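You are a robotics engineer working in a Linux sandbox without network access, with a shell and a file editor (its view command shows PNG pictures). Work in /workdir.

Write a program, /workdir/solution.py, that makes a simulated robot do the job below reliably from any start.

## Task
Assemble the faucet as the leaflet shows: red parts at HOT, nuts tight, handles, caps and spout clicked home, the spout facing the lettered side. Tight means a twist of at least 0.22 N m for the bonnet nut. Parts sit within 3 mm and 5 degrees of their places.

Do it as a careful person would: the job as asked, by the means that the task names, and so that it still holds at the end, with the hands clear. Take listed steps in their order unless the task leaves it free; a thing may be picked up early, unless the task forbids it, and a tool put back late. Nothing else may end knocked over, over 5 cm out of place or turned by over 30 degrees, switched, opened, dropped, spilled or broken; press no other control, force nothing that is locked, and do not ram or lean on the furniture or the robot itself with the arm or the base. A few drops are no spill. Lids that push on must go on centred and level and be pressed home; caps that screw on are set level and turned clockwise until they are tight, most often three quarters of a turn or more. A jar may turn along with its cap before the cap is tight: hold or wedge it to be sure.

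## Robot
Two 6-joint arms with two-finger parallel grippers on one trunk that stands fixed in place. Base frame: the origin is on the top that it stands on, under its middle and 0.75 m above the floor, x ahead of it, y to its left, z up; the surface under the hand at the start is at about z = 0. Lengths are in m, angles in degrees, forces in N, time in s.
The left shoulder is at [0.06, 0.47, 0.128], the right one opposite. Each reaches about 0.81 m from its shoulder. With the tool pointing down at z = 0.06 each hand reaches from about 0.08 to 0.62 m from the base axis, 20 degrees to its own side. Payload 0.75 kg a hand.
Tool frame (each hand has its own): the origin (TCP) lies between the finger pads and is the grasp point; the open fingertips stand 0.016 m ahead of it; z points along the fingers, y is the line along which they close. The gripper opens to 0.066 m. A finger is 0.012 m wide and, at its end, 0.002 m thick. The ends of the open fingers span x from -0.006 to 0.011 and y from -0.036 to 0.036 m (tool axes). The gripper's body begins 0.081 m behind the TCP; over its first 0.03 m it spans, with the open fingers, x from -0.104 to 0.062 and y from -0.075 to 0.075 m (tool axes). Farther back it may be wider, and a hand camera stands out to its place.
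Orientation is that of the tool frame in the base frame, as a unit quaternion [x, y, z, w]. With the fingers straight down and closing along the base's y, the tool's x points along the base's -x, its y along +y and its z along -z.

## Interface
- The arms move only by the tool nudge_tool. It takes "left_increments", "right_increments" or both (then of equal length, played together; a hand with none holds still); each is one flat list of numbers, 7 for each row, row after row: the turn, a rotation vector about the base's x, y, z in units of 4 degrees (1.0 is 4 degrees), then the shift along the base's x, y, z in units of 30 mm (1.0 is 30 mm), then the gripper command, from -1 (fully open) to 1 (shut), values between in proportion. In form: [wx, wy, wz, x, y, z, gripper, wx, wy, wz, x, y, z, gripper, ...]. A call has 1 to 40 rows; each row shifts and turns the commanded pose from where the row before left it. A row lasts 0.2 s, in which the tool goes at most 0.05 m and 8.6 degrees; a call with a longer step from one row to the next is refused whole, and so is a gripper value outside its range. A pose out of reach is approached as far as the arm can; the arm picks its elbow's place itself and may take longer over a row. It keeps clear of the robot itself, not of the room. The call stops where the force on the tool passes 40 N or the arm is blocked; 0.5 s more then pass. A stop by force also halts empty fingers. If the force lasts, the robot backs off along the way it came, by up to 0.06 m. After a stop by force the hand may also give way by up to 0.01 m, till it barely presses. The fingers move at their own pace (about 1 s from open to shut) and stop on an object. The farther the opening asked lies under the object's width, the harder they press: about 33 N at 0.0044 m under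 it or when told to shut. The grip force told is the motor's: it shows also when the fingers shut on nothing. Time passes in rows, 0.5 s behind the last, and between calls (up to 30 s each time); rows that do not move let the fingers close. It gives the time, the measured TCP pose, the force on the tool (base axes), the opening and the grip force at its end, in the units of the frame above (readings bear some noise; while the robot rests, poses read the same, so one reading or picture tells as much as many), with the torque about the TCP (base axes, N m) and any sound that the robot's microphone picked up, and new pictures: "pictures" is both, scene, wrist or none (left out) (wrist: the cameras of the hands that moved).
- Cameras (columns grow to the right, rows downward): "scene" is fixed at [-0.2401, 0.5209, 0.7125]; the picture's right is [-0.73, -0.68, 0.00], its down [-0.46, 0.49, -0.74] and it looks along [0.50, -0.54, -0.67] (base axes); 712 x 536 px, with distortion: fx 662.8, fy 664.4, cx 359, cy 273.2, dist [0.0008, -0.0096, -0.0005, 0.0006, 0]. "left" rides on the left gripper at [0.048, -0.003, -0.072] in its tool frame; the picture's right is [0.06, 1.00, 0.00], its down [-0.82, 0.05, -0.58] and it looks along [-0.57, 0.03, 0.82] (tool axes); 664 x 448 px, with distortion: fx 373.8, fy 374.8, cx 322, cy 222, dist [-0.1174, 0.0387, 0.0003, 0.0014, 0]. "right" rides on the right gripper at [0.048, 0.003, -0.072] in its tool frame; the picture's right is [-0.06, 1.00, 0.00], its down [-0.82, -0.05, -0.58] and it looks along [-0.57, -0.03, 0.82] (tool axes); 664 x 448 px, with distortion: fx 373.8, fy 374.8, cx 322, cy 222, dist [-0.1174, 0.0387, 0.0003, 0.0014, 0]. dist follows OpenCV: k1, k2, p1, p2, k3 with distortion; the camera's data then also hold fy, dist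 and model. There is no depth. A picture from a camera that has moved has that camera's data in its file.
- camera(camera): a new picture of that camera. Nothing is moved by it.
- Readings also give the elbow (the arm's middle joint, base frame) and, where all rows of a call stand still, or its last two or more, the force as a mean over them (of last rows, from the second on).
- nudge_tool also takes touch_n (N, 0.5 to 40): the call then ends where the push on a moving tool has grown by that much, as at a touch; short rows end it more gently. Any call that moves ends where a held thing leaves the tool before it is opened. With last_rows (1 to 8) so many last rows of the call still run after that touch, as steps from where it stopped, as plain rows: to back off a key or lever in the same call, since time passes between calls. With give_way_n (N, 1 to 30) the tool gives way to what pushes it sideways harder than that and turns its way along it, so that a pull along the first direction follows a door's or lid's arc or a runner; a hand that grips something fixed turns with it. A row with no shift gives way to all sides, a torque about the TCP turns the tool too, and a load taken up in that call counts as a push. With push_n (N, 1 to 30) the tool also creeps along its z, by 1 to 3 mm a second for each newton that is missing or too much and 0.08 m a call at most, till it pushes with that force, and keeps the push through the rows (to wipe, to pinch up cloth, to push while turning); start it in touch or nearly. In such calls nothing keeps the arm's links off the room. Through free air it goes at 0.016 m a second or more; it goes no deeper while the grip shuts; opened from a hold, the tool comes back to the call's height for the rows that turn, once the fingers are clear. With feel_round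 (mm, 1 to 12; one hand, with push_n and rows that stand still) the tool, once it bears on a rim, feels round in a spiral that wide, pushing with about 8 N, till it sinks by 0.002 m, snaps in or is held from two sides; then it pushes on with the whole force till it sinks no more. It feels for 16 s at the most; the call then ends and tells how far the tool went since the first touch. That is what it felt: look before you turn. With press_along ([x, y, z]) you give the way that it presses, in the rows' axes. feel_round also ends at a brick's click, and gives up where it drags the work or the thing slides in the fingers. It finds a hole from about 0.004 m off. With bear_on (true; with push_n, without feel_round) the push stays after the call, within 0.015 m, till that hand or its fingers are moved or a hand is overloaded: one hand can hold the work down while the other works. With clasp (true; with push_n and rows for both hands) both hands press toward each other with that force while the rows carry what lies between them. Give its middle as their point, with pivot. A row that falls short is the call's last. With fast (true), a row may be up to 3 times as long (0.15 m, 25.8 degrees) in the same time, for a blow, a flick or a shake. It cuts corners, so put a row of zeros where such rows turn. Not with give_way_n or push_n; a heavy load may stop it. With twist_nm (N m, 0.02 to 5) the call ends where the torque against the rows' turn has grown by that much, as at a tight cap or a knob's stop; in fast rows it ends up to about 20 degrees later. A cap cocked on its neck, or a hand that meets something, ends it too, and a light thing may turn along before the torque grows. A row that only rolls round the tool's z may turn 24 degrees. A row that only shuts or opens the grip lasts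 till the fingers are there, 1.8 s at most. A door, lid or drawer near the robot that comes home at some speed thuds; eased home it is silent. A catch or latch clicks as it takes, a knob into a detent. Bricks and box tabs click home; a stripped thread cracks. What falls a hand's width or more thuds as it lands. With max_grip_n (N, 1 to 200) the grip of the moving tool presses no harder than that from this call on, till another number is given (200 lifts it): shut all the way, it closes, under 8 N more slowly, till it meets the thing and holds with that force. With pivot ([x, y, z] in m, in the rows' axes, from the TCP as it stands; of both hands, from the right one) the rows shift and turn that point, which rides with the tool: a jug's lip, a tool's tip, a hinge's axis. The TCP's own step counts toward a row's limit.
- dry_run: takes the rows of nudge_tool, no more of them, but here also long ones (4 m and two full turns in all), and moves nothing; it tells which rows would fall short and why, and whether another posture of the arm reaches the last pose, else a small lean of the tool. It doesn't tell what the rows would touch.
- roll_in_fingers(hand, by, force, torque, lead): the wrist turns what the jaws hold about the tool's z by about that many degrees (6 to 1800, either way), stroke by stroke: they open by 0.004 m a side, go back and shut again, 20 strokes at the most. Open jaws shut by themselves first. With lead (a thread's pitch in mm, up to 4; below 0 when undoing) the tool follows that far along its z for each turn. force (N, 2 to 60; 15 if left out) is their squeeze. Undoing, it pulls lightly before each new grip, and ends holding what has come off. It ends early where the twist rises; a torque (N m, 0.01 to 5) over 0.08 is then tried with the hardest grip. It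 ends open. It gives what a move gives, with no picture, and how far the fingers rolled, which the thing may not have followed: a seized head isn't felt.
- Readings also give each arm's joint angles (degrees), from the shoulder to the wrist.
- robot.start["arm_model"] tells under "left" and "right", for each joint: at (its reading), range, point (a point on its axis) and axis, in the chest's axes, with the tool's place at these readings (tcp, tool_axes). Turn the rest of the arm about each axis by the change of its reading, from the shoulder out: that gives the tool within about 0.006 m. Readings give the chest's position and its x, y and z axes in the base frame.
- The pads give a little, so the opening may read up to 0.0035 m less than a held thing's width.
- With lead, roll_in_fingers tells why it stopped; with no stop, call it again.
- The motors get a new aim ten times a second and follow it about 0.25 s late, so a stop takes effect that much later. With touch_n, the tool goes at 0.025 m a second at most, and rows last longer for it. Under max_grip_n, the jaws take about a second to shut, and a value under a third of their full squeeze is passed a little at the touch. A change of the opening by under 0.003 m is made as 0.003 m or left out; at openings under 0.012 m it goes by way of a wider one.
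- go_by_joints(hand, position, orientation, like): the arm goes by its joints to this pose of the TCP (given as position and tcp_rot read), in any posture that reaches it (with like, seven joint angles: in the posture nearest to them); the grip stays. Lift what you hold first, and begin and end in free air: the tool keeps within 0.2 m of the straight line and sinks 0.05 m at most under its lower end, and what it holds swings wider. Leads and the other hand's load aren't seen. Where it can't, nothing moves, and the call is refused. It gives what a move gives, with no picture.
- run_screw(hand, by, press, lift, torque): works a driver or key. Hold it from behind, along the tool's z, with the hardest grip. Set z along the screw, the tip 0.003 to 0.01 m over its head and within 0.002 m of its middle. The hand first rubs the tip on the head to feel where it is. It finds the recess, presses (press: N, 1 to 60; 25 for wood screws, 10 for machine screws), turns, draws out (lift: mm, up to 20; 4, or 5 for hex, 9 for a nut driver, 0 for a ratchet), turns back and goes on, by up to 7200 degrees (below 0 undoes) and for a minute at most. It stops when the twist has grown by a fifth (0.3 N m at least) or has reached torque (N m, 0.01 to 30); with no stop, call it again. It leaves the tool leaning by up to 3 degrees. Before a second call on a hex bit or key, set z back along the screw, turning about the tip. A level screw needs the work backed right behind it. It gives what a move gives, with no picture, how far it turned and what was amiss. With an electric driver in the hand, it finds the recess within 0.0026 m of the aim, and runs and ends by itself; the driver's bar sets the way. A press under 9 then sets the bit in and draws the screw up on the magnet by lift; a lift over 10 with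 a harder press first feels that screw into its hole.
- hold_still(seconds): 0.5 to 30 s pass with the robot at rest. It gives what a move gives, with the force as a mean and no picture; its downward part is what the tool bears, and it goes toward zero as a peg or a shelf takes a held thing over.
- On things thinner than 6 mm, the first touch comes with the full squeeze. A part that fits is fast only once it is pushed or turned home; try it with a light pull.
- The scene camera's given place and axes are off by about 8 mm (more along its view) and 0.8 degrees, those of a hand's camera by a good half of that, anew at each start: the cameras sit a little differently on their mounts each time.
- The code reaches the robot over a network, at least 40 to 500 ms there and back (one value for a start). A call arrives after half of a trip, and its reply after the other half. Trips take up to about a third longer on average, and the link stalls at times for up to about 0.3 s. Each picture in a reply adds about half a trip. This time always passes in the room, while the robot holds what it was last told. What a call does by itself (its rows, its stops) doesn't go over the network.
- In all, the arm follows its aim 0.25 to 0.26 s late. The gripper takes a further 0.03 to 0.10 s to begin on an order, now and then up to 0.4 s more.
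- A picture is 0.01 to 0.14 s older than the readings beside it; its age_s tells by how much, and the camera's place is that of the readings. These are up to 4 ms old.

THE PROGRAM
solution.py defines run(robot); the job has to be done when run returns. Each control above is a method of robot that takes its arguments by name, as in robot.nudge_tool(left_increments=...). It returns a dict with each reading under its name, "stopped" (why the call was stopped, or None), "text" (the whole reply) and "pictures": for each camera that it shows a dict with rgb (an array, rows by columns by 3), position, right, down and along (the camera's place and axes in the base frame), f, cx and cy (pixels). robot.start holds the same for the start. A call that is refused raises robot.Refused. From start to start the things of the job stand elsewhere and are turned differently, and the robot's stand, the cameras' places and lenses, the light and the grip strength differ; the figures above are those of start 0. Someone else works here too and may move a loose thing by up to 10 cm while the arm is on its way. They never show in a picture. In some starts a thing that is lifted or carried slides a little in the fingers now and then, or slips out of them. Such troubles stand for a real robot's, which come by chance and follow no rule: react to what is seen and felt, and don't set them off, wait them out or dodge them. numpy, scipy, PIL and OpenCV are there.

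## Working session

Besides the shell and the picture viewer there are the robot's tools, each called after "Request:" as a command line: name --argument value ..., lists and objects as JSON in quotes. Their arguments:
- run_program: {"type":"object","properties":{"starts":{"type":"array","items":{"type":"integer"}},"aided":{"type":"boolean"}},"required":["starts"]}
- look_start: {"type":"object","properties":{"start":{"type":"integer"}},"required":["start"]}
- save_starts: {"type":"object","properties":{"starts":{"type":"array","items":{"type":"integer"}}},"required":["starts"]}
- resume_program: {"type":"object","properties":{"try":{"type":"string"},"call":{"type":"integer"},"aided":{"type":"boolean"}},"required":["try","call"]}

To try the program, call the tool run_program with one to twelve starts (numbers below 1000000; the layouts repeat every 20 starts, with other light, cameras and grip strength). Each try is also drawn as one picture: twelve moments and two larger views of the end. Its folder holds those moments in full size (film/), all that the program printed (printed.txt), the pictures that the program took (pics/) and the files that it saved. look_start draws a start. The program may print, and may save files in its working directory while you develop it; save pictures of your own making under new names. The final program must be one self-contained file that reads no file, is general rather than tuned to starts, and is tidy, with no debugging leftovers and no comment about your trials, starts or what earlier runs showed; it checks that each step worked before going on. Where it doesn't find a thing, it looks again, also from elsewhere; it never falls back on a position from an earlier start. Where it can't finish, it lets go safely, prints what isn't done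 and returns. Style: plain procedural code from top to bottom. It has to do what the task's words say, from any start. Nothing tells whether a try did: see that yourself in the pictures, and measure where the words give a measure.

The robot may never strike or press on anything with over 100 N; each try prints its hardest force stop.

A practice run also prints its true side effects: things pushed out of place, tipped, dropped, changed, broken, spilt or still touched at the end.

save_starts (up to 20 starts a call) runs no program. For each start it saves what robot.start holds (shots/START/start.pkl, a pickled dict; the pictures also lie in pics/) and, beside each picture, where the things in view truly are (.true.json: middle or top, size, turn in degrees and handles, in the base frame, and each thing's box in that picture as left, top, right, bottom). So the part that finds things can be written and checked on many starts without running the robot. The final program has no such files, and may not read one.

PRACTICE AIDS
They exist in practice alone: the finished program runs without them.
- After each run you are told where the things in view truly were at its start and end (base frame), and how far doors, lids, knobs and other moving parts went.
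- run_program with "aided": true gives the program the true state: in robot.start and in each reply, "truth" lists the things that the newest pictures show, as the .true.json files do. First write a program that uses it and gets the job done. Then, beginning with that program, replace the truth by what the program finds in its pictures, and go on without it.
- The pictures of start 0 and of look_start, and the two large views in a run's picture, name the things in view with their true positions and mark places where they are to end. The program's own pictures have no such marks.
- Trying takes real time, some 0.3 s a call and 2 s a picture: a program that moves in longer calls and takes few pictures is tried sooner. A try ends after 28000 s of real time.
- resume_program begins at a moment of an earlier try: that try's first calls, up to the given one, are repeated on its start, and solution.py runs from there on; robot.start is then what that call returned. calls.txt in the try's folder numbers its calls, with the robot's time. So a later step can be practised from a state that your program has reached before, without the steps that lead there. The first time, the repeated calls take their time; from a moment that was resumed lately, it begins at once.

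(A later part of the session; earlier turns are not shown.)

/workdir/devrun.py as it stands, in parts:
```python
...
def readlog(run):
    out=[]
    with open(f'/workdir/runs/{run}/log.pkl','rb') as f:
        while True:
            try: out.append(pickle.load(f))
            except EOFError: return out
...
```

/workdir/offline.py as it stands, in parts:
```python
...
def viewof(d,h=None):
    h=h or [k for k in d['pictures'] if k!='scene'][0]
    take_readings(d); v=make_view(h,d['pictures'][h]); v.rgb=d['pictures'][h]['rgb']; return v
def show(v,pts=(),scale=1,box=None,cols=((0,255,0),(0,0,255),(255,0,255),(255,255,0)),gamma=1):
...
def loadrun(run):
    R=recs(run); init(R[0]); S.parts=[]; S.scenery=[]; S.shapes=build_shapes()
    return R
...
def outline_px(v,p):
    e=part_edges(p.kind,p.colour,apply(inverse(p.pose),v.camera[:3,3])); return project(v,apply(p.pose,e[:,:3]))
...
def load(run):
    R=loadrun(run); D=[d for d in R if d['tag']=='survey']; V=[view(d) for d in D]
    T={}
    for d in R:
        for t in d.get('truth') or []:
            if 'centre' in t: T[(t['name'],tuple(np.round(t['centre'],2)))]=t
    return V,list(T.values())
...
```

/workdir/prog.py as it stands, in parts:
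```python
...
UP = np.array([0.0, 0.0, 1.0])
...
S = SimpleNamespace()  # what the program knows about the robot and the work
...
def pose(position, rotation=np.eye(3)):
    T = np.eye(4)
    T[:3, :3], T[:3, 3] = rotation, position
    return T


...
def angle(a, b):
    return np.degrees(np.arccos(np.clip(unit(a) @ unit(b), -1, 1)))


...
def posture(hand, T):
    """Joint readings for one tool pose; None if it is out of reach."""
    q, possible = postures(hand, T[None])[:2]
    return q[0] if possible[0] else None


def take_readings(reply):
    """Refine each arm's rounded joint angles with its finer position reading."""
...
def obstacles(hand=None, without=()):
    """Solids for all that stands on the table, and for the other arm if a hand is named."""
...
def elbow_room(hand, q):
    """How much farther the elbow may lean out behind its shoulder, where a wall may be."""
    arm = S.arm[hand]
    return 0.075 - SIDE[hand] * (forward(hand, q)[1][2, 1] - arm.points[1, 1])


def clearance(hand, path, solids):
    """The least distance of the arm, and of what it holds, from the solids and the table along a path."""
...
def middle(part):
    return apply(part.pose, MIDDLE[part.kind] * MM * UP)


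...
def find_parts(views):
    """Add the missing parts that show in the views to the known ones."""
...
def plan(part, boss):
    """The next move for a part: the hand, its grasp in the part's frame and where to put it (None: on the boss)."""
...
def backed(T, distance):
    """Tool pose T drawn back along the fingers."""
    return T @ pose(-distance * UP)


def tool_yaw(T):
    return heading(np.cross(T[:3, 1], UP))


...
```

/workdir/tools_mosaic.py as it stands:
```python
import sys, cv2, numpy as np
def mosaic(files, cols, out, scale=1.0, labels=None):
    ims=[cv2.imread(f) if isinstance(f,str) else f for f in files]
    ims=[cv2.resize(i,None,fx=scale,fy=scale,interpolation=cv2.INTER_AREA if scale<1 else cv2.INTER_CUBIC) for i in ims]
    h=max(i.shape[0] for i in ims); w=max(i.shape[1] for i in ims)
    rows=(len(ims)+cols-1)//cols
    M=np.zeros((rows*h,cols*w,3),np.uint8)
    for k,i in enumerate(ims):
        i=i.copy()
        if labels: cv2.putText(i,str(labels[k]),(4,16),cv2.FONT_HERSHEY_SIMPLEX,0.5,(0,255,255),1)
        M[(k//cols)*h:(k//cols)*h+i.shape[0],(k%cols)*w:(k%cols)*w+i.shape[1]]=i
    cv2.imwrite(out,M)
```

```bash
cd /workdir && cat > tmp/t.py <<'E'
import sys; sys.path.insert(0,'/workdir')
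from devrun import *
c=pickle.load(open('runs/024_start0/ck_step5.pkl','rb')); vars(S).update(c['state'])
L=readlog('024_start0')
take_readings([d for d in L if 't' in d][-1])
for p in S.parts: print(p.kind,p.colour,p.boss,p.pose[:3,3]*1e3,round(angle(p.pose[:3,2],UP)))
for p in [p for p in S.parts if p.kind=='bell']:
    m=plan(p,'hot'); T=p.pose@m.grasp
    print(m.hand,m.cost,T[:3,3],tool_yaw(T))
    for d in (0,0.03,0.045,0.06):
        q=posture(m.hand,backed(T,d)); print(d,None if q is None else (np.degrees(q),clearance(m.hand,[q],obstacles(m.hand)),elbow_room(m.hand,q)))
print(np.degrees(S.arm['left'].q),clearance('left',[S.arm['left'].q],obstacles('left')))
E
python3 - < tmp/t.py
```

```text
cap blue None [ 147.1  -237.39    1.61] 0
valve blue cold [ 257.06 -120.29   56.87] 2
cap red None [ 172.17 -304.03   10.34] 0
valve red hot [257.27  81.94  57.05] 1
spout None None [ 383.92 -225.2    10.62] 3
sleeve None middle [256.12 -18.12  56.89] 1
nut None hot [256.6   83.13  65.67] 1
handle None None [ 316.05 -380.54    7.55] 0
bell None None [157.62 321.33   4.61] 14
handle None None [ 265.29 -213.25    7.27] 0
nut None cold [ 255.73 -121.44   65.39] 1
bell None None [664.06 165.99  20.  ] 41
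left 1.5348785844027322 [0.15 0.32 0.03] -28.960455253673484
0 (array([ 70.83, -15.74, 149.86, -15.91,  50.14,  49.28]), np.float64(-0.0023813482639341204), np.float64(0.052246293991376966))
0.03 (array([ 72.51, -20.52, 146.49, -14.4 ,  58.37,  48.53]), np.float64(0.008275271116619038), np.float64(0.027874216203069777))
0.045 (array([ 73.33, -22.44, 144.59, -13.86,  62.25,  48.37]), np.float64(0.01986065691150059), np.float64(0.017985586443506382))
0.06 NoneTraceback (most recent call last):
  File "<stdin>", line 8, in <module>
AttributeError: 'NoneType' object has no attribute 'grasp'
```

```bash
cd /workdir && cat tmp/det.py; cat > tmp/t.py <<'E'
import sys; sys.path.insert(0,'/workdir')
from offline import *
c=pickle.load(open('runs/024_start0/ck_found.pkl','rb'))
R=loadrun('024_start0'); vars(S).update(c['state'])
T={}
for d in R:
    if d['n']>55: break
    for t in d.get('truth') or []:
        if 'centre' in t: T[(t['name'],tuple(np.round(t['centre'],2)))]=t
for t in T.values(): print(t['name'],t['centre'],t.get('tilt'))
V=[viewof(d) for d in R if 0<d['n']<=55]
print([d['n'] for d in R if 0<d['n']<=55])
V=V[-12:]
S.parts=[]
fits=find_parts(V)
for f in sorted(fits,key=lambda f:-f.score)[:30]: print(f.kind,f.colour,round(f.score,2),round(f.share,2),middle(f)*1e3,round(angle(f.pose[:3,2],UP)), any(f is p for p in S.parts))
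for k,v in enumerate(V): cv2.imwrite(f'tmp/v{k}.png',show(v,[outline_px(v,p) for p in S.parts if p.kind=='bell'],gamma=.8))
mosaic([f'tmp/v{k}.png' for k in range(6)],3,'tmp/a.png',0.8,[str(k) for k in range(6)])
E
python3 - < tmp/t.py
```

```text
from offline import *
import pickle,sys,os
for s in eval(os.environ['L']):
    V,T=recal(f'022_start{s}'); G=gauge(T); TP=truth_parts(T,G); find_scenery(V); t0=time.time(); F=find_parts(V); line=f'{s} {time.time()-t0:.0f}s miss={missing()} '
    for p in sorted(S.parts,key=lambda p:p.kind):
        c=apply(p.pose,[0.0465,0,0.095]) if p.kind=='spout' else apply(p.pose,STACKS[p.kind][-1][2]/2*MM*UP)
        d,q=min(((np.linalg.norm(c-q.centre),q) for q in TP if q.kind==p.kind and q.colour==p.colour),key=lambda x:x[0])
        line+=f"{p.kind[:2]}:{p.score:.2f}/{d*1e3:.0f}/{angle(p.pose[:3,2],UP):.0f}"+(f"({q.truth['tilt']}) " if q.truth['tilt']>3 else ' ')
    line+='   FALSE '+' '.join(f"{p.kind[:2]}:{p.score:.2f}" for p in sorted((p for p in F if not taken(middle(p))),key=lambda p:-p.score)[:3])
    print(line,flush=True)
faucet body [0.26, -0.02, 0.04] 0
hot valve [0.354, 0.219, 0.035] 0
bell cover [0.415, 0.171, 0.026] 0
cold valve [0.185, 0.178, 0.035] 0
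bell cover [0.158, 0.317, 0.024] 18
spout sleeve [0.206, -0.391, 0.02] 0
bonnet nut [0.279, 0.159, 0.016] 0
cross handle [0.268, -0.214, 0.021] 0
hot index cap [0.174, -0.305, 0.015] 0
bonnet nut [0.285, 0.235, 0.016] 0
cross handle [0.319, -0.381, 0.021] 0
cold index cap [0.15, -0.238, 0.007] 0
gooseneck spout [0.388, -0.277, 0.104] 3
faucet valve board [0.295, 0.27, 0.004] 0
faucet leaflet [0.565, -0.023, 0.133] 0
faucet trim board [0.298, -0.304, 0.015] 0
checked towel [0.591, 0.454, 0.019] None
salt mill [0.64, -0.55, 0.09] 0
[3, 5, 7, 9, 11, 13, 15, 17, 19, 21, 23, 25, 27, 29, 32, 34, 36, 38, 40, 42, 45, 47, 49, 51, 53, 55]
sleeve None 1.1 0.74 [ 203.11 -389.47   21.74] 0 True
nut None 1.0 0.79 [281.03 236.59  16.46] 0 True
cap blue 0.96 0.83 [ 147.1  -237.39    7.61] 0 True
handle None 0.95 0.54 [ 316.05 -380.54   20.55] 0 True
bell None 0.93 1.0 [675.18 165.93  32.85] 41 True
valve blue 0.92 0.65 [182.15 178.98  27.46] 0 True
cap red 0.88 0.76 [ 172.17 -304.03   16.34] 0 True
bell None 0.87 0.75 [153.75 319.89  21.1 ] 14 True
handle None 0.85 0.53 [ 265.29 -213.25   20.27] 0 True
bell None 0.85 0.92 [ 677.65 -203.41   32.51] 42 False
valve red 0.83 0.62 [350.68 220.18  25.63] 0 True
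spout None 0.82 0.67 [ 383.74 -226.42   36.59] 3 True
nut None 0.74 0.76 [275.81 160.71  15.73] 0 True
bell None 0.69 0.59 [268.18 -39.55  80.88] 90 False
valve blue 0.63 0.47 [ 151.09 -245.13   16.98] 39 False
bell None 0.63 0.59 [411.47 172.79  24.81] 0 False
bell None 0.62 0.58 [411.33 172.84  24.98] 0 False
bell None 0.61 0.36 [ 204.42 -388.5    18.13] 6 False
handle None 0.61 0.45 [261.83 -36.21  70.78] 7 False
cap red 0.6 0.57 [351.25 219.86  16.65] 0 False
valve red 0.57 0.42 [ 173.84 -306.19   20.01] 35 False
valve blue 0.56 0.41 [ 217.73 -134.5    52.75] 88 False
bell None 0.55 0.58 [412.16 172.65  23.89] 0 False
cap blue 0.55 0.5 [182.18 178.8   15.67] 3 False
handle None 0.53 0.4 [151.   323.93  20.14] 0 False
cap blue 0.52 0.51 [ 216.89 -106.66   45.57] 14 False
bell None 0.49 0.46 [507.87 481.74  21.49] 7 False
sleeve None 0.49 0.25 [283.18 236.89  15.42] 9 False
bell None 0.48 0.29 [ 314.46 -376.88   20.8 ] 4 False
sleeve None 0.47 0.41 [265.1  -28.73  67.1 ] 9 False
```

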